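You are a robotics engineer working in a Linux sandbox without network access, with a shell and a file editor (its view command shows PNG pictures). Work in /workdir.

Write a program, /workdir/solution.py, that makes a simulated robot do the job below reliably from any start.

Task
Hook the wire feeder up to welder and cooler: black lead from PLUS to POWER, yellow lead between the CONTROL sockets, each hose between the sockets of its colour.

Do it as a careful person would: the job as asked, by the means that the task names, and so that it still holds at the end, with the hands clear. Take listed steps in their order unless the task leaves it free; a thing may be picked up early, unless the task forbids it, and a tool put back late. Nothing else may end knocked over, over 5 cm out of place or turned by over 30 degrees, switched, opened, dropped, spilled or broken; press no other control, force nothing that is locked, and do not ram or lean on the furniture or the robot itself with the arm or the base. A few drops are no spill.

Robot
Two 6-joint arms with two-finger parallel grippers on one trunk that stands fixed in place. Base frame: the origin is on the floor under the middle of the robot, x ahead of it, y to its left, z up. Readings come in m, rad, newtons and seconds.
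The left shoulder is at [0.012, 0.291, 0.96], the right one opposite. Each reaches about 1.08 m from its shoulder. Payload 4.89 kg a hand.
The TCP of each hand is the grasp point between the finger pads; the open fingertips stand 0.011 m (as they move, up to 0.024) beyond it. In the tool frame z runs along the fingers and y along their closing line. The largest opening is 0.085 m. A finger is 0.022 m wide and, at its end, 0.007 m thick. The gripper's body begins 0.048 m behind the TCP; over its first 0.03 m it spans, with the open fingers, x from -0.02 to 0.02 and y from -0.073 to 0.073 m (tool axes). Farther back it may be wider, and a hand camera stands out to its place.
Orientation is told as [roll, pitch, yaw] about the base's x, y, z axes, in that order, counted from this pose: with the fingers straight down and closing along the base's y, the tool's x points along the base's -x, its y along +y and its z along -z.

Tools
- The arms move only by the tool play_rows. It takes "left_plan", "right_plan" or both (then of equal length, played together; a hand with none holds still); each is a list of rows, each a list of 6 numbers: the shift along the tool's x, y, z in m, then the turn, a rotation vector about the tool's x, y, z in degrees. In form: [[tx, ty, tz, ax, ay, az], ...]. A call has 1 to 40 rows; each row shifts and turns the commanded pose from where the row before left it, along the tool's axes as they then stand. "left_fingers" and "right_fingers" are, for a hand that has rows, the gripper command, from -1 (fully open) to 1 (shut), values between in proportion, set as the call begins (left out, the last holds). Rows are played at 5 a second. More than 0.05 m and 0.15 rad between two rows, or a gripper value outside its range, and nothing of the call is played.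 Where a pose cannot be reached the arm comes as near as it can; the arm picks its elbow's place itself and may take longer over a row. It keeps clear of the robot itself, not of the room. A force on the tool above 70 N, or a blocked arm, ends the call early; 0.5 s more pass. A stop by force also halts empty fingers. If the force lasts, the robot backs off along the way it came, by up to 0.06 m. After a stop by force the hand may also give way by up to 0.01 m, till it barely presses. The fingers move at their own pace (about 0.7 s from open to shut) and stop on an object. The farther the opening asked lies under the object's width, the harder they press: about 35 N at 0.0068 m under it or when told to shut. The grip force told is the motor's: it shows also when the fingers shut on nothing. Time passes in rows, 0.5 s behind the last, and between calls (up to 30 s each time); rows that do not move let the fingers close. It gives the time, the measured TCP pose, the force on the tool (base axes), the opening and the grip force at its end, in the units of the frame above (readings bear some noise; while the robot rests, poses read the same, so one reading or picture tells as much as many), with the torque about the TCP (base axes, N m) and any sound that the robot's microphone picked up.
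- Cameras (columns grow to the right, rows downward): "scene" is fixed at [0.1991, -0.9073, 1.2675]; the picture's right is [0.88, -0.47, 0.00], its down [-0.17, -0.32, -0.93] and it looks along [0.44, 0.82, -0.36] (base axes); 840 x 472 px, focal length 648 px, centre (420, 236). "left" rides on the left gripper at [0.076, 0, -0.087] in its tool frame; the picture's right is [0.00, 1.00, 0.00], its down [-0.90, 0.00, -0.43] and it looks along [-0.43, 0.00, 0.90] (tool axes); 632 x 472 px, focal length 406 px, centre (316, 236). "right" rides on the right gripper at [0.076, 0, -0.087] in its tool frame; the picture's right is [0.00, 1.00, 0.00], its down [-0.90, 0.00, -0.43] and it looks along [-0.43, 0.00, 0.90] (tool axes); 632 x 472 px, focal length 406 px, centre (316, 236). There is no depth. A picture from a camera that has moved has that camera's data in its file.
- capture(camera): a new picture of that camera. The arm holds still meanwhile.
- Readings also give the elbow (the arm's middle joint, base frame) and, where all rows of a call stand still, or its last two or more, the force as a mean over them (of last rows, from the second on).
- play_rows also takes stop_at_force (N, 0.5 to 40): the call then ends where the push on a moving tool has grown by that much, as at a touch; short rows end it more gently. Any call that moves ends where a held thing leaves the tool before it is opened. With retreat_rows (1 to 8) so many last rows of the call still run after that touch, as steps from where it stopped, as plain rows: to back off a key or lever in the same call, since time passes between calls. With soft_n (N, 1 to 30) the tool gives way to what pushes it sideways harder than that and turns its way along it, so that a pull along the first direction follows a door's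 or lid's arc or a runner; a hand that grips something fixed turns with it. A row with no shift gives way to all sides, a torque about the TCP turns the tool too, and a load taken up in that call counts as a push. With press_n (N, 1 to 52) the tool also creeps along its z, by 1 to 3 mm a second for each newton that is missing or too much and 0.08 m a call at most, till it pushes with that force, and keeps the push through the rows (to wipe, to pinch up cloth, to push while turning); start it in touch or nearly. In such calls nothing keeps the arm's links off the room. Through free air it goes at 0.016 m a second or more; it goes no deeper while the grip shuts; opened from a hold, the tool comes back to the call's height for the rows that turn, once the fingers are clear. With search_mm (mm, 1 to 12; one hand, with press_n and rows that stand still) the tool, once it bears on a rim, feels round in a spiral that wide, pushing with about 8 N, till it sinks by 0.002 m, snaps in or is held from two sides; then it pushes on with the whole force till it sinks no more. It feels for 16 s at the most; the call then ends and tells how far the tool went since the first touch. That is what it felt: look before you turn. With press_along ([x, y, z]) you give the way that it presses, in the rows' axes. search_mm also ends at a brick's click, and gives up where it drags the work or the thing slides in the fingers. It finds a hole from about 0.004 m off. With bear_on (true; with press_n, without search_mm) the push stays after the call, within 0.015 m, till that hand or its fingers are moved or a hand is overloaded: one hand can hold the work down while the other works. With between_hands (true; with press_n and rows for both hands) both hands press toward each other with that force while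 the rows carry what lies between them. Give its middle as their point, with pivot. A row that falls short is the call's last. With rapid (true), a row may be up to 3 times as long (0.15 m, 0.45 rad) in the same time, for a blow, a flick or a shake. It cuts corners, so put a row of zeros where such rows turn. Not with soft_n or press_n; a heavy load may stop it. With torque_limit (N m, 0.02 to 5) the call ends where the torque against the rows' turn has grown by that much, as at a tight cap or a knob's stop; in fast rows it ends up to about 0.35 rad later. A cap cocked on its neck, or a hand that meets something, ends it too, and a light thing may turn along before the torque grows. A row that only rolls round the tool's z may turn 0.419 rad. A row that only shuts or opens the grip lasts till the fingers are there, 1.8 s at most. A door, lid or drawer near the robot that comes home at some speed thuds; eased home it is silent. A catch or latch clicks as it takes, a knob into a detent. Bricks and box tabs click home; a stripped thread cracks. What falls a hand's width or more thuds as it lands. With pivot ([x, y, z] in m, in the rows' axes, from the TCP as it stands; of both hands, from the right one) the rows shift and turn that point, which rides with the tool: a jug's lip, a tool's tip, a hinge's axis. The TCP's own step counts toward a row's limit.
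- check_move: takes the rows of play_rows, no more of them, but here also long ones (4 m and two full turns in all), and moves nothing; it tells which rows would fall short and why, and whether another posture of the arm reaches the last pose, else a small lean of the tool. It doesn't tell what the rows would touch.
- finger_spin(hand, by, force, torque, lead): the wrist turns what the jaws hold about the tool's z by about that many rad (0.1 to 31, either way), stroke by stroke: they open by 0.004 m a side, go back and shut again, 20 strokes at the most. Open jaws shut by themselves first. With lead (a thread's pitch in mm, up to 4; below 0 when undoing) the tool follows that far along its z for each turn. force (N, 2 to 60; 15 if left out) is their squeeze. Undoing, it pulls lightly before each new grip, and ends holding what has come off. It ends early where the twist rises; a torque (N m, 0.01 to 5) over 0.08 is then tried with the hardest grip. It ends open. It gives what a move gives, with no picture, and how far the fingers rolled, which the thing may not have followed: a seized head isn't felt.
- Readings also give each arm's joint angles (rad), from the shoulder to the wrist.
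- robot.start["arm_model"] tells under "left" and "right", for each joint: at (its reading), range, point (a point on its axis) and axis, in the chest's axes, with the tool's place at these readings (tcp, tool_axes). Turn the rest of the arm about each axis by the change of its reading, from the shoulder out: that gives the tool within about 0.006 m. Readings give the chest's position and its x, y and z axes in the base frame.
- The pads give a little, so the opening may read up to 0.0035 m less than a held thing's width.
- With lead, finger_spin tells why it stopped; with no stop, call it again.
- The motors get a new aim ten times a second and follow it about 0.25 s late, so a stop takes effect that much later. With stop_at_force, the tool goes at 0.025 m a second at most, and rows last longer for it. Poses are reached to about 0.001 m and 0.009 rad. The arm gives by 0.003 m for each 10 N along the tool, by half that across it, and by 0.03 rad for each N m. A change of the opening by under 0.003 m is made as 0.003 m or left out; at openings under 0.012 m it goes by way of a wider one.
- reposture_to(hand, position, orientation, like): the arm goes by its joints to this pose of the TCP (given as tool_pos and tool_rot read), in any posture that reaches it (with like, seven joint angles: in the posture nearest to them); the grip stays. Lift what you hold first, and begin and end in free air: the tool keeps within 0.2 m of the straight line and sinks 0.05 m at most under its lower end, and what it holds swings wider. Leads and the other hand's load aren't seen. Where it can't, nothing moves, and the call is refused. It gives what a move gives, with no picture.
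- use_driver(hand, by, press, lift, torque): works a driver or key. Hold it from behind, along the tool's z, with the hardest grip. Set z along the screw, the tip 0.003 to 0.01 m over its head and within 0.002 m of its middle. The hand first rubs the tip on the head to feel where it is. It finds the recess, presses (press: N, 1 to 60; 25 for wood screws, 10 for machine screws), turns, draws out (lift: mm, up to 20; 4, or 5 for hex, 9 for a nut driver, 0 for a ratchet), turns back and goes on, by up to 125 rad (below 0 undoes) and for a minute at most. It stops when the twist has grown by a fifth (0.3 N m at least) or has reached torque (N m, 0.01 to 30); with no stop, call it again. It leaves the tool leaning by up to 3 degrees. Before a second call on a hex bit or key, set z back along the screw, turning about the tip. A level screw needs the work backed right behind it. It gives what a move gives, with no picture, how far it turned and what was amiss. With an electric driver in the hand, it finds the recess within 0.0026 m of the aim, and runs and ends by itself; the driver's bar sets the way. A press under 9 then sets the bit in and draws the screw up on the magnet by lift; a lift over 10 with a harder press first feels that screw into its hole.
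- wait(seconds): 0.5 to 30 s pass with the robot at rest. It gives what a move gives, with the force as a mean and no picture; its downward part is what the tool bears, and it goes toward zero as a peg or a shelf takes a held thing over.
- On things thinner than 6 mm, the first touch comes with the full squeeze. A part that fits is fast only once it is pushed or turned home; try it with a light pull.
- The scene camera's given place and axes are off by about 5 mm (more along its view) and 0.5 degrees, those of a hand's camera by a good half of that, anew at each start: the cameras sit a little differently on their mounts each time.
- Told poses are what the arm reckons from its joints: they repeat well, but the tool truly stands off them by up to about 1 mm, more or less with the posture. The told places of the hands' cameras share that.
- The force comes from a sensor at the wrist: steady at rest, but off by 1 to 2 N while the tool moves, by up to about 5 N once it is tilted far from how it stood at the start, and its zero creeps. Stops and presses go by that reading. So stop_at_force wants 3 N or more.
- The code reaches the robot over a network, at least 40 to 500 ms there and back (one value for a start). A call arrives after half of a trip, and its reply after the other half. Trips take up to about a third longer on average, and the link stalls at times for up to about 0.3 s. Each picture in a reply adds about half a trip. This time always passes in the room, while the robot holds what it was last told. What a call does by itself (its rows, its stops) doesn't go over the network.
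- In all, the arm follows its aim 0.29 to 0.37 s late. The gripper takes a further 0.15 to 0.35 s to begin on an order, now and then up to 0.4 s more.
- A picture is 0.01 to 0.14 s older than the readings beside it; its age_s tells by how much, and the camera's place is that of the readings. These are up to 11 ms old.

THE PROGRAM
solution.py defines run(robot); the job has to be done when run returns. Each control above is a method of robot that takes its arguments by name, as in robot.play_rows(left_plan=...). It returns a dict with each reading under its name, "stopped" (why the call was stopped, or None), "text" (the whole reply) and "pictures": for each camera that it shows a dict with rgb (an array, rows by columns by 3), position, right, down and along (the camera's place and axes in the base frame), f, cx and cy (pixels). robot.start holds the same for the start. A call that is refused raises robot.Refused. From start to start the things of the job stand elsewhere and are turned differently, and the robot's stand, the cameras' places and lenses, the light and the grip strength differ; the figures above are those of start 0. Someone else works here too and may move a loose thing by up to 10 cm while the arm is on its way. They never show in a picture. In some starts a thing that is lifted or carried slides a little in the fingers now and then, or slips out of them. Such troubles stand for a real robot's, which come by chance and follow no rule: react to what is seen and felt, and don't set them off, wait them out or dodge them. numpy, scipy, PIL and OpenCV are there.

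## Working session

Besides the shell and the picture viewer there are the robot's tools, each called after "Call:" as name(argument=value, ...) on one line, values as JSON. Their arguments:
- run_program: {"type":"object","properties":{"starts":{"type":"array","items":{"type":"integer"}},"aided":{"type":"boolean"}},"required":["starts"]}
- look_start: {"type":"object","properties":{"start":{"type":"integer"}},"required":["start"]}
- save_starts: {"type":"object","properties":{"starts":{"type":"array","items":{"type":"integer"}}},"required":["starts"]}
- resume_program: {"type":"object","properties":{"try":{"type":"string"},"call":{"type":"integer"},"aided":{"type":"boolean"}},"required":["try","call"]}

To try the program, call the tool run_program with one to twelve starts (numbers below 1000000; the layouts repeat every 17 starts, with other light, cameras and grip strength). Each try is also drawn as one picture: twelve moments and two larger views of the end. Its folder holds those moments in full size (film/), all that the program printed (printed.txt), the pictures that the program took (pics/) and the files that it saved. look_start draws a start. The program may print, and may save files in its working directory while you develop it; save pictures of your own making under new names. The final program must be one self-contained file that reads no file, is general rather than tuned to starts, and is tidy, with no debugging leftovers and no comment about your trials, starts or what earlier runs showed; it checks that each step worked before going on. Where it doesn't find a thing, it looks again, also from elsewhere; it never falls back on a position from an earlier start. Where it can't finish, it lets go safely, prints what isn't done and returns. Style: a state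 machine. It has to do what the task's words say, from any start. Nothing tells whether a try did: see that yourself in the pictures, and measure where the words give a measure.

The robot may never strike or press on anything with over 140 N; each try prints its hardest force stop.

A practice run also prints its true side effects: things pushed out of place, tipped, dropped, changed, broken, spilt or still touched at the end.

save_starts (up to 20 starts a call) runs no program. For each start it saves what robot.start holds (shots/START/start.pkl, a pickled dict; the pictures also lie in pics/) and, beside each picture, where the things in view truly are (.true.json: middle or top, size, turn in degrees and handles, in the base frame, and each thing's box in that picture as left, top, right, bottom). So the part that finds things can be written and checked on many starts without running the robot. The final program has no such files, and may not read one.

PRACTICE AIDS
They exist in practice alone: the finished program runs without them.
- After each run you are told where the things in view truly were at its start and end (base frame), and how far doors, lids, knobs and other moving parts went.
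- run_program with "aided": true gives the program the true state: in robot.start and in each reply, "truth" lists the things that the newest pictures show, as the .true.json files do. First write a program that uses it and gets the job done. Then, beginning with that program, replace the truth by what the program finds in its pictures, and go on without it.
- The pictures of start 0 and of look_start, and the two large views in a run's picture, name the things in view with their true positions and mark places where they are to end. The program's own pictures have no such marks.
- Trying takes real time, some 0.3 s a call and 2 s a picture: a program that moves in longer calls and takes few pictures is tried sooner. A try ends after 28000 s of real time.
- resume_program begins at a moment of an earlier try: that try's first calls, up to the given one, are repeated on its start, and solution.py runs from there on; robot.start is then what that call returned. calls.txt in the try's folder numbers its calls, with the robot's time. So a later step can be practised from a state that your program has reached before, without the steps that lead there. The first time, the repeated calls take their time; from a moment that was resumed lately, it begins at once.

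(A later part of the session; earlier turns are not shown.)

```bash
cd /workdir && cat src/a_head.py src/b_rings.py src/b2_machines.py
```

```text
"""Hook the wire feeder up to the welder and the water cooler.

The right hand does the work and sees with its own camera; the left hand is parked.
A state machine (class Job) surveys the sockets, then, plug by plug, finds, grips,
carries and pushes home, and at last inspects every socket. Units are m, rad and N.
"""
from dataclasses import dataclass, replace
from enum import Enum, auto
from itertools import combinations, product

import cv2
import numpy as np
from scipy.ndimage import gaussian_filter1d, map_coordinates
from scipy.optimize import least_squares
from scipy.spatial import cKDTree
from scipy.spatial.transform import Rotation

UP = np.array([0.0, 0.0, 1.0])
DEG = np.pi / 180


# ---------------------------------------------------------------- geometry

def ahead(heading):
    return np.array([np.cos(heading), np.sin(heading), 0.0])


def leftward(heading):
    return np.array([-np.sin(heading), np.cos(heading), 0.0])


def bearing(vector):
    return float(np.arctan2(vector[1], vector[0]))


def wrap(angle):
    return (angle + np.pi) % (2 * np.pi) - np.pi


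def length(vector):
    return np.linalg.norm(vector, axis=-1)


def unit(vector):
    return vector / length(vector)[..., None]


def ramp(value, zero, one):
    return np.clip((value - zero) / (one - zero), 0, 1)


def grid(*axes):
    """All combinations of the values given for each coordinate, one a row."""
    return np.array(list(product(*axes)), float)


def spin(rotation_vector):
    return Rotation.from_rotvec(rotation_vector).as_matrix()


def turn_between(a, b):
    """The rotation vector, in a's axes, that takes orientation a to b."""
    return Rotation.from_matrix(a.T @ b).as_rotvec()


FINGERS_DOWN = np.diag([-1.0, 1.0, -1.0])


def facing(heading, lean, roll=0.0):
    """Tool axes with the camera behind and the fingers slanting down and forward."""
    return Rotation.from_euler("ZXY", [heading, roll, -lean]).as_matrix() @ FINGERS_DOWN


def level(heading, pitch=0.0):
    """Axes that point forward, to the left and up; a pitch above zero raises the front."""
    return Rotation.from_euler("ZY", [heading, -pitch]).as_matrix()


@dataclass(frozen=True)
class Pose:
    place: np.ndarray
    axes: np.ndarray

    def __matmul__(self, other):
        return Pose(self.points(other.place), self.axes @ other.axes)

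    @property
    def inverse(self):
        return Pose(-self.place @ self.axes, self.axes.T)

    @property
    def angles(self):
        """Heading, lean and roll of a tool, as `facing` takes them."""
        heading, roll, tilt = Rotation.from_matrix(self.axes @ FINGERS_DOWN).as_euler("ZXY")
        return np.array([heading, -tilt, roll])

    def points(self, local):
        return self.place + local @ self.axes.T

    def local(self, points):
        return (points - self.place) @ self.axes

    def shifted(self, shift):
        return Pose(self.place + shift, self.axes)

    def backed(self, distance):
        return self.shifted(-distance * self.axes[:, 2])

    def rolled(self, line, angle):
        """Turned about the forward axis of the pose `line`."""
        return line @ Pose(np.zeros(3), spin([angle, 0, 0])) @ line.inverse @ self

    def toward(self, other, share):
        return Pose(self.place + share * (other.place - self.place),
                    facing(*(self.angles + share * (other.angles - self.angles))))


@dataclass(frozen=True)
class Box:
    frame: Pose
    low: tuple
    high: tuple

    @property
    def corners(self):
        return self.frame.points(grid(*zip(self.low, self.high)))

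    def distance(self, points):
        local = self.frame.local(points)
        beyond = np.maximum(self.low - local, local - self.high)
        return length(np.maximum(beyond, 0)) + np.minimum(beyond.max(-1), 0)


class View:
    """A picture with its camera; `mount` corrects the told place and axes."""

    def __init__(self, picture, mount):
        self.rgb = np.asarray(picture["rgb"], np.float32)
        axes = np.array([picture["right"], picture["down"], picture["along"]], float).T
        self.told = Pose(np.array(picture["position"], float), Rotation.from_matrix(axes).as_matrix())
        self.f = float(picture["f"])
        self.centre = np.array([picture["cx"], picture["cy"]], float) - 0.5
        self.camera = self.told @ mount
        self.place = self.camera.place

    def project(self, points):
        local = self.camera.local(points)
        return self.f * local[..., :2] / np.maximum(local[..., 2:], 1e-3) + self.centre

    def rays(self, pixels):
        flat = (np.asarray(pixels, float) - self.centre) / self.f
        return np.concatenate([flat, np.ones_like(flat[..., :1])], -1) @ self.camera.axes.T

    def on_plane(self, pixels, point, normal):
        rays = self.rays(pixels)
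        return self.place + rays * ((point - self.place) @ normal / (rays @ normal))[..., None]

    def depth(self, points):
        return self.camera.local(points)[..., 2]

    def shows(self, pixels, border=0):
        height, width = self.rgb.shape[:2]
        u, v = pixels[..., 0], pixels[..., 1]
        return (u >= border) & (v >= border) & (u <= width - 1 - border) & (v <= height - 1 - border)


def sample(image, pixels):
    """Bilinear look-up in a one-channel image."""
    return map_coordinates(image, [pixels[..., 1], pixels[..., 0]], order=1, mode="nearest")


# ---------------------------------------------------------------- seeing sockets

RING = 0.0166                 # radius of a socket's thin white ring
COLLET = 0.0088               # outer radius of the metal round its hole
SOCKET_HEIGHT = 0.045         # of the holes above the bench
CIRCLE = np.stack([np.cos(np.arange(60) * 6 * DEG), np.sin(np.arange(60) * 6 * DEG)], -1)


@dataclass(eq=False)
class Ring:
    colour: str
    centre: np.ndarray
    heading: float            # the way a plug goes in


def whiteness(view):
    return cv2.GaussianBlur(view.rgb.min(2), (0, 0), 0.6)


def ring_colour(view, pixels, white_pixels):
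    """Names the colour at `pixels`, measured against the socket's own metal."""
    red, green, blue = (np.median(sample(view.rgb[..., c], pixels))
                        / (np.median(sample(view.rgb[..., c], white_pixels)) + 1) for c in range(3))
    if blue > 1.45 * red and blue > 0.45:
        return "blue"
    if red > 1.5 * blue and red > 0.55:
        return "yellow" if green > 0.62 * red else "red"
    return "black" if max(red, green, blue) < 0.7 else None


def on_panel(centre, heading, flat):
    """Points of a panel from their places (to the right, up) about `centre`."""
    return centre - flat[..., :1] * leftward(heading) + flat[..., 1:] * UP


def trace_ring(view, white, centre, heading, reach):
    """The pixels of the white ring's crest, sought along spokes round `centre`."""
    pixel = view.depth(centre) / view.f
    radii = RING + np.arange(-reach, reach + 1e-6, 0.0001)
    spokes = on_panel(centre, heading, CIRCLE[:, None] * radii[:, None])
    pixels = view.project(spokes)
    values = sample(white, pixels)
    width = max(0.0006, 0.8 * pixel) / 0.0001
    crest = -gaussian_filter1d(values, width, axis=1, order=2, mode="nearest") * width ** 2
    best = crest.argmax(1)
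    rows = np.arange(len(CIRCLE))
    strength = crest[rows, best]
    good = ((strength > 2.0) & (strength > 0.05 * values[rows, best]) & (best > 1) & (best < len(radii) - 2)
            & view.shows(pixels[rows, best], 2))
    return pixels[rows, best][good]


def fit_ring(view, crest, centre, heading, turn=False):
    """Centre, heading and the count of crest pixels that lie on the fitted ring."""
    def misses(p):
        return np.linalg.norm(view.on_plane(crest, p[:3], ahead(heading + p[3])) - p[:3], axis=1) - RING

    def residuals(p):
        return np.r_[misses(p) / tolerance, p[3] / (0.5 if turn else 1e-3)]

    tolerance = max(0.0002, 0.3 * view.depth(centre) / view.f)
    p = least_squares(residuals, np.r_[centre, 0.0], loss="cauchy", x_scale=[1e-3] * 3 + [0.05]).x
    return p[:3], heading + p[3], int((abs(misses(p)) < 2 * tolerance).sum())


def measure_ring(view, white, centre, heading, turn=False, needed=32):
    """Fits a socket's ring near a predicted place; None where no ring shows there."""
    if view.depth(centre) < 0.05 or not view.shows(view.project(centre)):
        return None
    for reach in (0.004, 0.002):
        crest = trace_ring(view, white, centre, heading, reach)
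        if len(crest) < needed:
            return None
        centre, heading, count = fit_ring(view, crest, centre, heading, turn)
    if count < needed:
        return None
    band, metal = (view.project(on_panel(centre, heading, CIRCLE * r)) for r in (0.0125, 0.0074))
    colour = ring_colour(view, band, metal)
    if colour is None or np.percentile(sample(white, metal), 70) < 1.3 * np.median(sample(white, band)):
        return None
    return Ring(colour, centre, heading)


def round_blobs(view):
    """Outlines in the picture that are close to ellipses."""
    for image in (whiteness(view), cv2.GaussianBlur(view.rgb.max(2), (0, 0), 0.6)):
        for level in (45, 65, 90, 120, 155):
            outlines, _ = cv2.findContours((image > level).astype(np.uint8), cv2.RETR_LIST, cv2.CHAIN_APPROX_NONE)
            for outline in outlines:
                if not 20 <= len(outline) <= 400:
                    continue
                middle, (short, long), _ = cv2.fitEllipse(outline)
                if short > 0.35 * long and long > 8:
                    area = cv2.contourArea(outline) / (np.pi / 4 * short * long)
                    if 0.95 < area < 1.03 and cv2.arcLength(outline, True) < 1.13 * np.pi * np.hypot(short, long) / 2 ** 0.5:
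                        yield np.array(middle), outline[:, 0].astype(float)


def find_rings(view):
    """All sockets that a picture shows, each placed by its ring's size."""
    white, rings, tried = whiteness(view), [], []
    for middle, outline in round_blobs(view):
        ray = view.rays(middle)
        headings = bearing(ray) + np.arange(-60, 61, 10) * DEG
        radii = np.array([np.linalg.norm(view.on_plane(outline, view.place + ray, ahead(h)) - view.place - ray, axis=1)
                          for h in headings])
        spread = radii.std(1) / radii.mean(1)
        for side in (np.arange(0, 7), np.arange(6, 13)):
            k = side[spread[side].argmin()]
            for true_radius in (RING + 0.0005, COLLET):
                centre = view.place + ray * true_radius / radii[k].mean()
                known = [r for r in rings if np.linalg.norm(view.project(r.centre) - middle) < 4]
                again = [1 for c, h in tried if np.linalg.norm(c - centre) < 0.008 and abs(h - headings[k]) < 0.2]
                if spread[k] > 0.09 or known or again or not 0.1 < view.depth(centre) < 1.0:
                    continue
                tried.append((centre, headings[k]))
                ring = measure_ring(view, white, centre, headings[k], turn=True, needed=42)
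                if ring and np.linalg.norm(view.project(ring.centre) - middle) < 3:
                    rings.append(ring)
    return rings


def label_likeness(view, centre, heading, word):
    """How well the lettering over a socket matches `word`, 1 at best."""
    def cropped(ink):
        rows, columns = np.nonzero(ink > 0.5 * (ink.max() + np.median(ink)))
        patch = ink[rows.min():rows.max() + 1, columns.min():columns.max() + 1]
        return cv2.GaussianBlur(cv2.resize(patch, (96, 24), interpolation=cv2.INTER_AREA), (0, 0), 1.5).ravel()

    field = np.stack(np.meshgrid(np.arange(-0.031, 0.031, 0.00025), np.arange(0.042, 0.020, -0.00025)), -1)
    seen = sample(whiteness(view), view.project(on_panel(centre, heading, field)))
    written = cv2.putText(np.zeros((120, 500), np.uint8), word, (20, 90), cv2.FONT_HERSHEY_SIMPLEX, 3, 255, 12)
    return np.corrcoef(cropped(seen), cropped(written.astype(np.float32)))[0, 1] if np.ptp(seen) > 10 else 0.0


# ---------------------------------------------------------------- the machines

@dataclass(frozen=True)
class Model:
    colours: tuple
    pitch: float              # between neighbouring sockets
    width: float
    height: float             # with the handle
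    knobs: bool = False


MODELS = {"feeder": Model(("black", "blue", "red", "yellow"), 0.056, 0.23, 0.14),
          "welder": Model(("black", "black", "yellow"), 0.064, 0.20, 0.305, knobs=True),
          "cooler": Model(("blue", "red"), 0.080, 0.175, 0.285)}
PLINTH, STEP, DEPTH = 0.097, 0.03, 0.27    # the socket panel's height, how far it stands out, a machine's depth


@dataclass
class Machine:
    model: Model
    rings: list               # from left to right

    @property
    def heading(self):
        return bearing(self.rings[-1].centre - self.rings[0].centre) + np.pi / 2

    @property
    def centre(self):
        return np.mean([ring.centre for ring in self.rings], 0)

    @property
    def boxes(self):
        frame = Pose(self.centre - SOCKET_HEIGHT * UP, level(self.heading))
        half = self.model.width / 2
        boxes = [Box(frame, (0, -half, 0), (DEPTH, half, PLINTH)),
                 Box(frame, (STEP, -half, 0), (DEPTH, half, self.model.height))]
        return boxes + [Box(frame, (0.008, -0.07, 0.15), (STEP, 0.07, 0.195))] * self.model.knobs


def group_rings(rings):
    """Tells the machines by the colours and the spacing of their sockets."""
    machines, rings = {}, list(rings)
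    for name, model in MODELS.items():
        best = 0.009
        for group in combinations(rings, len(model.colours)):
            if tuple(sorted(ring.colour for ring in group)) != model.colours:
                continue
            left = leftward(bearing(sum(ahead(ring.heading) for ring in group)))
            machine = Machine(model, sorted(group, key=lambda ring: -ring.centre @ left))
            places = np.array([ring.centre for ring in machine.rings])
            misfit = length(np.diff(places, axis=0) + model.pitch * left).mean() / np.sqrt(len(group))
            if misfit < best:
                best, machines[name] = misfit, machine
        if name in machines:
            rings = [ring for ring in rings if not any(ring is taken for taken in machines[name].rings)]
    return machines


class Survey:
    """Places the sockets, and with them the camera on its mount, from all sightings together."""

    def __init__(self):
        self.mount = Pose(np.zeros(3), np.eye(3))
        self.rings, self.sightings = [], []

    def add(self, picture):
        view = View(picture, self.mount)
        for seen in find_rings(view):
            gaps = [length(seen.centre - ring.centre) if ring.colour == seen.colour else 1 for ring in self.rings]
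            if min(gaps, default=1) > 0.025:
                gaps.append(0)
                self.rings.append(seen)
            self.sightings.append((view.told, int(np.argmin(gaps)), view.camera.local(seen.centre), view.f))
        if self.sightings:
            self.adjust()
        return view

    def adjust(self):
        told, index, seen, f = zip(*self.sightings)
        places, axes = np.array([pose.place for pose in told]), np.array([pose.axes for pose in told])
        index, seen, f = np.array(index), np.array(seen), np.array(f)
        depth = seen[:, 2:]
        across, along = np.hypot(0.0003, 0.4 * depth / f[:, None]), 0.0005 + 0.03 * depth ** 2

        def residuals(p):
            local = (np.einsum("ni,nij->nj", p[7:].reshape(-1, 3)[index] - places, axes) - p[:3]) @ spin(p[3:6])
            return np.r_[((local[:, :2] * depth / local[:, 2:] - seen[:, :2]) / across).ravel(),
                         ((local[:, 2:] - depth * (1 + p[6])) / along).ravel(),
                         p[:3] / 0.003, p[3:6] / 0.006, p[6] / 0.005]

        start = np.r_[self.mount.place, turn_between(np.eye(3), self.mount.axes), 0,
                      np.ravel([ring.centre for ring in self.rings])]
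        p = least_squares(residuals, start, loss="soft_l1", x_scale="jac").x
        self.mount = Pose(p[:3], spin(p[3:6]))
        for ring, centre in zip(self.rings, p[7:].reshape(-1, 3)):
            ring.centre = centre

    def close_sightings(self, ring):
        return sum(self.rings[index] is ring and seen[2] < 0.35 for _, index, seen, _ in self.sightings)
```

```bash
cd /workdir && cat src/c_plugs.py src/d_arm.py
```

```text
# ---------------------------------------------------------------- seeing leads

@dataclass(frozen=True)
class Shape:
    """A plug's profile; lengths are counted back from the tip of its pin."""
    pin: float                # where the pin ends and the body begins
    front: float              # where the coloured sleeve begins
    shoulder: float           # where the sleeve starts to taper
    length: float
    radius: float
    neck: float               # radius at the taper's end
    cable: float              # radius of the cable
    grip: float               # best place for the pads


HOSE = Shape(0.014, 0.021, 0.044, 0.052, 0.0078, 0.0049, 0.0035, 0.032)
SHAPES = {"black": Shape(0.013, 0.0145, 0.056, 0.064, 0.0100, 0.0050, 0.0040, 0.036),
          "yellow": Shape(0.010, 0.017, 0.0445, 0.052, 0.0093, 0.0043, 0.0030, 0.030),
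          "blue": HOSE, "red": HOSE}
FINGER_ROW = 278              # the hand's own fingers show below this picture row


@dataclass
class Plug:
    colour: str
    middle: np.ndarray        # the point of its axis at shape.grip
    heading: float
    pitch: float = 0.0        # above zero with the pin raised
    score: float = 0.0

    @property
    def shape(self):
        return SHAPES[self.colour]

    @property
    def axes(self):
        return level(self.heading, self.pitch)

    @property
    def pose(self):
        return Pose(self.middle, self.axes)

    def at(self, station):
        return self.middle + np.multiply.outer(self.shape.grip - np.asarray(station), self.axes[:, 0])

    def moved(self, change):
        """Shifted forward, left and up, and turned in heading and pitch."""
        shift = change[0] * ahead(self.heading) + change[1] * leftward(self.heading) + change[2] * UP
        return replace(self, middle=self.middle + shift, heading=self.heading + change[3], pitch=self.pitch + change[4])


def disc(radius):
    size = 2 * max(1, int(round(radius))) + 1
    return cv2.getStructuringElement(cv2.MORPH_ELLIPSE, (size, size))


class BenchView(View):
    """A view of the bench that tells, pixel by pixel, which lead it shows."""

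    def __init__(self, picture, mount, bench_z, solids=()):
        super().__init__(picture, mount)
        self.bench_z = bench_z
        self.backdrop = np.ones(self.rgb.shape[:2], np.uint8)     # where no solid shows
        for corners in solids:
            self.hide(corners)
        self.open = self.backdrop.copy()
        self.open[FINGER_ROW:] = 0
        smooth = cv2.GaussianBlur(self.rgb, (0, 0), 0.7)
        red, green, blue = cv2.split(smooth)
        top = smooth.max(2) + 10
        greenish, warm = (green - (red + blue) / 2) / top, (red - blue) / top
        bench = (self.open > 0) & (abs(greenish) < 0.05) & (warm > 0.15) & (top > 70)
        self.dull = np.zeros_like(warm)       # dark and less warm than most of the bench: black, or deep shadow
        if bench.sum() > 500:
            greenish -= np.median(greenish[bench])
            self.dull = cv2.dilate(ramp(red / np.median(red[bench]), 0.6, 0.45)
                                   * ramp(np.median(warm[bench]) - warm, 0, 0.07), disc(1))
        self.leads = {
            "yellow": np.maximum(ramp(greenish, 0.04, 0.10),
                                 ramp(blue / (green + 1), 0.33, 0.22) * ramp(greenish, -0.01, 0.03) * ramp(top, 50, 70)),
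            "red": ramp(-greenish, 0.11, 0.19) * (warm > 0),
            "blue": ramp(-warm, 0.05, 0.2)}
        self.leads["black"] = self.blackness(red, blue)
        self.things = np.maximum.reduce(list(self.leads.values()))
        self.edges = {"yellow": 2.2 * (green - (red + blue) / 2), "red": red - 1.4 * green,
                      "blue": blue - 0.5 * red - 0.3 * green,
                      "black": -22 * np.sqrt(np.maximum(red - 0.5 * blue, 1)), "brass": 250 * (red - 2 * blue) / (red + 30)}

    def hide(self, corners):
        corners = corners[self.depth(corners) > 0.02]
        if len(corners) >= 3:
            outline = cv2.convexHull(np.clip(self.project(corners), -5000, 5000).astype(np.int32))
            cv2.fillConvexPoly(self.backdrop, outline, 0)

    def blackness(self, red, blue):
        """Black is darker and less warm than the bench beside it; a shadow is darker but warmer."""
        reach = self.depth(self.on_plane(self.centre * [1, 0.6], self.bench_z * UP, UP))
        kernel = disc(0.016 * self.f / max(reach, 0.12) / 2)
        coloured = np.maximum.reduce(list(self.leads.values()))
        coloured = cv2.dilate(coloured, disc(1.5))

        def beside(channel):
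            small = cv2.resize(channel * (1 - coloured), None, fx=0.5, fy=0.5, interpolation=cv2.INTER_AREA)
            return cv2.resize(cv2.morphologyEx(small, cv2.MORPH_CLOSE, kernel), channel.shape[::-1])

        bench_red, bench_blue = beside(red), beside(blue)
        darker = ramp((red - 0.5 * blue + 5) / (np.maximum(bench_red - 0.5 * bench_blue, 0) + 5), 0.72, 0.55)
        cooler = cv2.GaussianBlur((bench_red - bench_blue) / (bench_red + 1) - (red - blue) / (red + 1), (0, 0), 0.8)
        return darker * ramp(cooler, -0.03, 0.05) * (1 - coloured)

    def sees(self, pixels):
        return self.shows(pixels, 1) & (sample(self.open, pixels) > 0)

    def thing_at(self, points, but=None):
        pixels = self.project(points)
        things = np.maximum(sample(self.things, pixels), sample(self.dull, pixels) * (points[..., 2] > self.bench_z + 0.022))
        if but:
            things *= 1 - sample(cv2.dilate(self.leads[but], disc(2)), pixels)
        return np.where(self.sees(pixels), things, np.inf)

    def lead_at(self, colour, points, unseen):
        pixels = self.project(points)
        return np.where(self.sees(pixels), sample(self.leads[colour], pixels), unseen)


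def plug_scores(view, colour, middles, forwards):
    """How much like a plug each middle with each forward direction looks, 1 at best."""
    shape = SHAPES[colour]
    middles, forwards = middles[:, None, None], forwards[None, :, None]
    across = unit(np.cross(forwards, middles - view.place))

    def mean(stations, offsets, unseen):
        station, offset = grid(stations, offsets).T[..., None]
        return view.lead_at(colour, middles + (shape.grip - station) * forwards + offset * across, unseen).mean(-1)

    sleeve = np.linspace(shape.front + 0.002, shape.shoulder - 0.001, 5)
    r = shape.radius
    body = np.minimum(mean(sleeve, [-0.72 * r, 0], 0.4), mean(sleeve, [0.72 * r, 0], 0.4))
    flanks = mean(sleeve, [-r - 0.0035, r + 0.0035], 0.3)
    nose = mean([shape.front - 0.011], [-0.8 * r, 0.8 * r], 0.3)
    tail = shape.length + np.array([0.004, 0.010, 0.016])
    cable = mean(tail, [0], 0.5)
    neck = mean(tail + 0.004, [-0.9 * r, 0.9 * r], 0.3)
    return (body - 0.7 * flanks - 0.4 * nose + 0.35 * cable - 0.4 * neck) / 1.35


def plug_likeness(view, plug):
    return plug_scores(view, plug.colour, plug.middle[None], plug.axes.T[:1])[0, 0]


def spot_plugs(view, colour):
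    """Likely plugs of one colour, placed as if they lay on the bench, the best first."""
    shape = SHAPES[colour]
    rows, columns = np.nonzero((view.leads[colour] * view.open)[::2, ::2] > 0.5)
    middles = view.on_plane(2.0 * np.column_stack([columns, rows]), (view.bench_z + shape.radius) * UP, UP)
    middles = middles[(view.depth(middles) > 0.05) & (view.depth(middles) < 0.7)]
    middles = middles[np.unique(np.round(middles[:, :2] / 0.002), axis=0, return_index=True)[1]]
    around = np.pad(CIRCLE[::5], ((0, 0), (0, 1))) * shape.radius
    filled, wider = (view.lead_at(colour, middles[:, None] + k * around, 0.35).mean(1) for k in (0.75, 1.8))
    order = np.argsort(0.5 * wider - filled)[:900]
    middles = middles[order[filled[order] > 0.5]]
    forwards = np.array([ahead(heading) for heading in np.arange(0, 360, 7.5) * DEG])
    scores, plugs = plug_scores(view, colour, middles, forwards), []
    for k in np.argsort(-scores.max(1)):
        if scores[k].max() < 0.4 or len(plugs) == 6:
            break
        if all(length(middles[k] - plug.middle) > 0.02 for plug in plugs):
            plugs.append(Plug(colour, middles[k], bearing(forwards[scores[k].argmax()]), 0.0, scores[k].max()))
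    return plugs


def outline_of(view, plug, rims, count):
    """Points on the outline of a turned part with these rims (station, radius), in the plug's axes,
    their pixels and the outline's normals."""
    local = np.concatenate([np.column_stack([np.full(len(CIRCLE), plug.shape.grip - s), CIRCLE * r]) for s, r in rims])
    pose = plug.pose
    pixels = view.project(pose.points(local))
    hull = cv2.convexHull(pixels.astype(np.float32), returnPoints=False)[:, 0]
    hull = np.r_[hull, hull[0]]
    run = np.r_[0, np.cumsum(length(np.diff(pixels[hull], axis=0)))]
    steps = np.linspace(0, run[-1], count, endpoint=False)
    points = np.column_stack([np.interp(steps, run, local[hull, k]) for k in range(3)])
    flat = view.project(pose.points(points))
    normals = unit(np.roll(flat, -1, 0) - np.roll(flat, 1, 0) + 1e-9)[:, ::-1] * [1, -1]
    return points, flat, normals * np.sign(((flat - flat.mean(0)) * normals).sum(1))[:, None]


def visible_outlines(view, plug):
    """The parts of a plug's outline that should show as edges, each with the image to seek them in."""
    shape, scale = plug.shape, view.f / max(view.depth(plug.middle), 0.05)
    sleeve = outline_of(view, plug, [(shape.front, shape.radius), (shape.shoulder, shape.radius), (shape.length, shape.neck)], 90)
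    cable = view.project(plug.at(shape.length + np.arange(0, 0.014, 0.001)))
    keep = cKDTree(cable).query(sleeve[1])[0] > (shape.cable + 0.0015) * scale
    if plug.colour != "black":
        return [(view.edges[plug.colour], *(part[keep] for part in sleeve))]
    # Black merges with its own shadow underneath and with the machines and fingers behind it.
    keep &= (sleeve[0][:, 2] > -0.35 * shape.radius) | (plug.middle[2] > view.bench_z + 0.06)
    keep &= sample(view.backdrop, sleeve[1] + 3 * sleeve[2]) > 0
    pin = outline_of(view, plug, [(0, 0.003), (0.002, 0.0045), (shape.pin, 0.0045)], 45)
    clear = np.array([cv2.pointPolygonTest(sleeve[1].astype(np.float32), tuple(pixel), True) < -1 for pixel in pin[1]])
    clear &= sample(view.backdrop, pin[1]) > 0
    return [(view.edges["black"], *(part[keep] for part in sleeve)), (view.edges["brass"], *(part[clear] for part in pin))]


def trace_outline(view, plug, reach):
    """Outline points, their normals, the edges found along these within `reach`, and their weights."""
    span = np.clip(reach * view.f / view.depth(plug.middle), 2, 25)
    offsets, traces = np.arange(-span - 2, span + 2, 0.2), []
    for image, points, flat, normals in visible_outlines(view, plug):
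        values = sample(image, flat[:, None] + normals[:, None] * offsets[:, None])
        fall = -gaussian_filter1d(values, 4, axis=1, order=1, mode="nearest") / 0.2
        best = (fall * np.exp(-0.5 * (offsets / span) ** 2)).argmax(1)
        strength = fall[np.arange(len(best)), best]
        weights = ramp(strength, 1, 12) * (view.shows(flat, 3) & (strength > 3) & (abs(offsets[best]) < span))
        traces.append((points, normals, flat + normals * offsets[best][:, None], weights))
    return [np.concatenate(column) for column in zip(*traces)]


def fit_plug(views, plug, spread, reaches=(0.005, 0.003, 0.0015, 0.001)):
    """Fits a plug's outline in all views. `spread` is how far it may differ from `plug`, in the
    terms of Plug.moved. The score is the share of the outline that matches, in the worst view."""
    def misses(p):
        pose = plug.moved(p).pose
        return [((view.project(pose.points(points)) - found) * normals).sum(1) + p[5]
                for view, (points, normals, found, _) in zip(views, traces)]

    def residuals(p):
        return np.concatenate([miss * trace[3] for miss, trace in zip(misses(p), traces)] + [2.0 * p / spread])

    def soft_edges(squares):
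        """A Cauchy loss for the edges, a plain one for the expected pose."""
        grown = 1 + squares
        loss = np.array([np.log(grown), 1 / grown, -1 / grown ** 2])
        loss[:, -6:] = [squares[-6:], np.ones(6), np.zeros(6)]
        return loss

    spread, p = np.r_[spread, 0.3], np.zeros(6)
    for reach in reaches:
        traces = [trace_outline(view, plug.moved(p), reach) for view in views]
        p = least_squares(residuals, p, loss=soft_edges, f_scale=max(0.6, reach * 700), x_scale=spread, max_nfev=15).x
    share = min(((abs(miss) < 1.2) & (trace[3] > 0)).sum() / max(len(miss), 15) for miss, trace in zip(misses(p), traces))
    return replace(plug.moved(p), score=share)


ON_BENCH = np.array([0.01, 0.01, 0.0002, 20 * DEG, 0.5 * DEG])
ANYWHERE = np.array([0.01, 0.01, 0.008, 20 * DEG, 15 * DEG])
UNMOVED = np.array([0.001, 0.003, 0.001, 1 * DEG, 2 * DEG])
IN_HAND = np.array([0.006, 0.002, 0.004, 1 * DEG, 12 * DEG])
IN_SOCKET = np.array([0.004, 0.003, 0.003, 5 * DEG, 5 * DEG])


def find_plugs(view, colour):
    """The loose plugs of one colour that a view shows, the clearest first."""
    plugs = []
    for guess in spot_plugs(view, colour):
        plug = fit_plug([view], guess, ON_BENCH)
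        plugs.append(replace(plug, score=(plug_likeness(view, plug) + plug.score) / 2))
    plugs.sort(key=lambda plug: -plug.score)
    return [p for k, p in enumerate(plugs) if all(length(p.middle - q.middle) > 0.012 for q in plugs[:k])]


def triangulate(first, second, guess):
    """Where a plug that the first view shows is along its line of sight: a stiff cable may hold it off the bench."""
    ray = unit(first.place - guess.middle)
    middles = guess.middle + np.arange(0, 0.066, 0.003)[:, None] * ray / ray[2]
    forwards = unit(guess.axes[:, 0] + np.linspace(-0.6, 0.6, 9)[:, None] * ray)
    scores = plug_scores(second, guess.colour, middles, forwards)
    k, j = np.unravel_index(scores.argmax(), scores.shape)
    raised = Plug(guess.colour, middles[k], bearing(forwards[j]), np.arcsin(forwards[j, 2]))
    return max((fit_plug([first, second], start, ANYWHERE) for start in (guess, raised)), key=lambda plug: plug.score)


def settle_plug(views, plug):
    """The closest fit of a plug, laid flat on the bench where the views bear that out."""
    plug = fit_plug(views, plug, ANYWHERE)
    resting = views[0].bench_z + plug.shape.radius
    if max(plug.at([plug.shape.front, plug.shape.shoulder])[:, 2]) < resting + 0.002:
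        return fit_plug(views, replace(plug, middle=np.r_[plug.middle[:2], resting], pitch=0.0), ON_BENCH, (0.002, 0.001))
    return plug


def trace_cable(view, plug):
    """Places and headings (toward the plug) along its cable, 1 cm apart, where it shows: of many smooth
    lines, the one that keeps best to the cable. It may pass under other leads."""
    ridge = ramp(cv2.distanceTransform((view.leads[plug.colour] > 0.4).astype(np.uint8), cv2.DIST_L2, 3), 0, 3) * view.open
    reward = np.maximum(ridge, 0.4 * view.things * view.open)
    places = np.array([[np.r_[plug.at(plug.shape.length)[:2], view.bench_z + plug.shape.cable]]])
    headings, scores = np.array([[plug.heading]]), np.zeros(1)
    for _ in range(20):
        line, turn = grid(range(len(scores)), np.arange(-28, 29, 4) * DEG).T
        line = line.astype(int)
        heading = headings[line, -1] + turn
        place = places[line, -1] - 0.01 * np.column_stack([np.cos(heading), np.sin(heading), 0 * heading])
        score = scores[line] + sample(reward, view.project(place)) - 2 * turn ** 2
        keep = np.argsort(-score)
        keep = keep[np.sort(np.unique(np.round(np.c_[place / 0.001, heading / 0.1])[keep], axis=0, return_index=True)[1])[:300]]
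        places, headings = np.hstack([places[line], place[:, None]])[keep], np.c_[headings[line], heading][keep]
        scores = score[keep]
    pixels = view.project(places[0])
    shows = view.sees(pixels) & (sample(ridge, pixels) > 0.5)
    return [(places[0, k], headings[0, k:k + 2].mean()) for k in np.flatnonzero(shows) if k >= 2]


def occupied(views, points, but=None):
    """How sure it is that a lead is at each point: no view may show it free. What no view shows counts
    as occupied, unless the question is for the leads of other colours than `but`."""
    least = np.min([view.thing_at(points, but) for view in views], 0)
    return np.where(least == np.inf, but is None, least)

# ---------------------------------------------------------------- the arm

WIDEST = 0.085
PAD = 0.011                   # half the width of a finger
LEAN = 18 * DEG               # keeps the gripper's body off the machines' upper faces
CAMERA = np.array([0.076, 0.0, -0.087])
CAMERA_DIP = 64.6 * DEG       # below the horizon, with the fingers straight down


def fingertip(opening):
    """How far the fingertips stand beyond the TCP."""
    return np.interp(opening, [0.016, 0.025, 0.035, 0.05, WIDEST], [0.0233, 0.0229, 0.022, 0.02, 0.011])


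def lowest(opening, lean):
    """How far the lowest corner of a finger lies under the TCP."""
    return fingertip(opening) * np.cos(lean) + PAD * abs(np.sin(lean))


def hand_points(opening):
    """Points on the outside of the hand, its camera and the wrist, in the tool's axes."""
    tip, half = fingertip(opening), opening / 2
    sides = np.array([-1, 0, 1])
    heights, thick, wide = zip((-0.095, 0.02, 0.066), (-0.075, 0.02, 0.074), (-0.062, 0.02, 0.074),
                               (tip - 0.051, 0.02, half + 0.033), (tip - 0.037, 0.014, half + 0.014),
                               (tip - 0.02, PAD, half + 0.011), (tip, PAD, half + 0.008))
    fingers = [grid(np.linspace(-1, 1, 5) * np.interp(z, heights, thick), sides * np.interp(z, heights, wide), [z])
               for z in np.linspace(heights[0], tip, 25)]
    front = grid([-0.053], np.linspace(-0.03, 0.03, 5), [-0.087, -0.105, -0.124])
    camera = grid([0.066, 0.098], np.linspace(-0.047, 0.047, 5), [-0.086, -0.118])
    wrist = [np.column_stack([CIRCLE[::3] * radius, np.full(20, z)]) for radius, z in (
        (0.038, -0.075), (0.038, -0.11), (0.042, -0.14), (0.05, -0.17), (0.06, -0.2), (0.07, -0.24), (0.07, -0.3))]
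    return np.concatenate(fingers + [front, camera] + wrist)


class Arm:
    """One arm: its last readings, its moves and its reach."""

    def __init__(self, robot, side):
        self.robot, self.side = robot, side
        self.model = {key: np.array(value) for key, value in robot.start["arm_model"][side].items()}
        self.chest = Pose(np.array(robot.start["chest position"]), np.array(robot.start["chest axes"]).T)
        self.snaps = 0        # how often a latch has been heard
        self.read(robot.start)

    def read(self, reply):
        def reading(name):
            return np.array(reply[f"{self.side}_{name}"], float)

        self.pose = Pose(reading("tool_pos"), Rotation.from_euler("xyz", reading("tool_rot")).as_matrix() @ FINGERS_DOWN)
        self.force = reading("mean force" if f"{self.side}_mean force" in reply else "force")
        self.opening = float(reading("opening"))
        self.joints = reading("joint angles")
        self.stopped = reply["stopped"]
        self.snaps += "snap" in str(reply.get("heard", ""))

    def play(self, poses, opening=None, rest=0, **options):
        """Plays one row for each pose and `rest` still rows. False where the call was stopped."""
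        rows = [[*last.local(pose.place).tolist(), *(turn_between(last.axes, pose.axes) / DEG).tolist()]
                for last, pose in zip([self.pose] + poses, poses)] + [[0.0] * 6] * rest
        if opening is not None:
            options[f"{self.side}_fingers"] = float(np.clip(1 - 2 * opening / WIDEST, -1, 1))
        for first in range(0, len(rows), 40):
            self.read(self.robot.play_rows(**{f"{self.side}_plan": rows[first:first + 40]}, **options))
            if self.stopped:
                return False
        return True

    def line(self, goal, stride, **options):
        """Goes straight to `goal`, by `stride` a row at most."""
        turn = length(goal.angles - self.pose.angles)
        count = int(np.ceil(max(length(goal.place - self.pose.place) / stride, turn / min(0.13, 6 * stride), 1)))
        return self.play([self.pose.toward(goal, (k + 1) / count) for k in range(count)], **options)

    def nudge(self, shift, stride=0.003, **options):
        return self.line(self.pose.shifted(shift), stride, **options)

    def settle(self, goal):
        """Takes out what is left between the measured pose and `goal`."""
        for _ in range(3):
            if length(goal.place - self.pose.place) > 0.0004 or length(turn_between(goal.axes, self.pose.axes)) > 0.006:
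                self.line(goal, 0.005, rest=1)

    def fingers(self, opening):
        return self.play([], opening, rest=3)

    def picture(self):
        return self.robot.capture(camera=self.side)["pictures"][self.side]

    def reaches(self, goal):
        """Whether the arm gets to `goal` from its posture, with its joints off their limits."""
        model, joints, goal = self.model, self.joints.copy(), self.chest.inverse @ goal
        twist = wrap(self.pose.angles[0]) - (self.chest @ goal).angles[0]
        joints[-1] += twist
        for _ in range(40):
            link, screws = Pose(np.zeros(3), np.eye(3)), []
            for point, axis, angle in zip(model["point"], model["axis"], joints - model["at"]):
                screws.append((link.points(point), link.axes @ axis))
                turned = spin(axis * angle)
                link = link @ Pose(point - turned @ point, turned)
            tool = link @ Pose(model["tcp"], model["tool_axes"].T)
            miss = np.r_[goal.place - tool.place, 0.3 * tool.axes @ turn_between(tool.axes, goal.axes)]
            if length(miss) < 0.001:
                spare = np.minimum(joints - model["range"][:, 0], model["range"][:, 1] - joints)
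                return bool((spare[length(model["axis"]) > 0] > 0.2).all())
            slopes = np.array([np.r_[np.cross(axis, tool.place - point), 0.3 * axis] for point, axis in screws])
            step = slopes @ np.linalg.solve(slopes.T @ slopes + 1e-4 * np.eye(6), miss)
            joints += step * min(1, 0.3 / abs(step).max())
        return False
```

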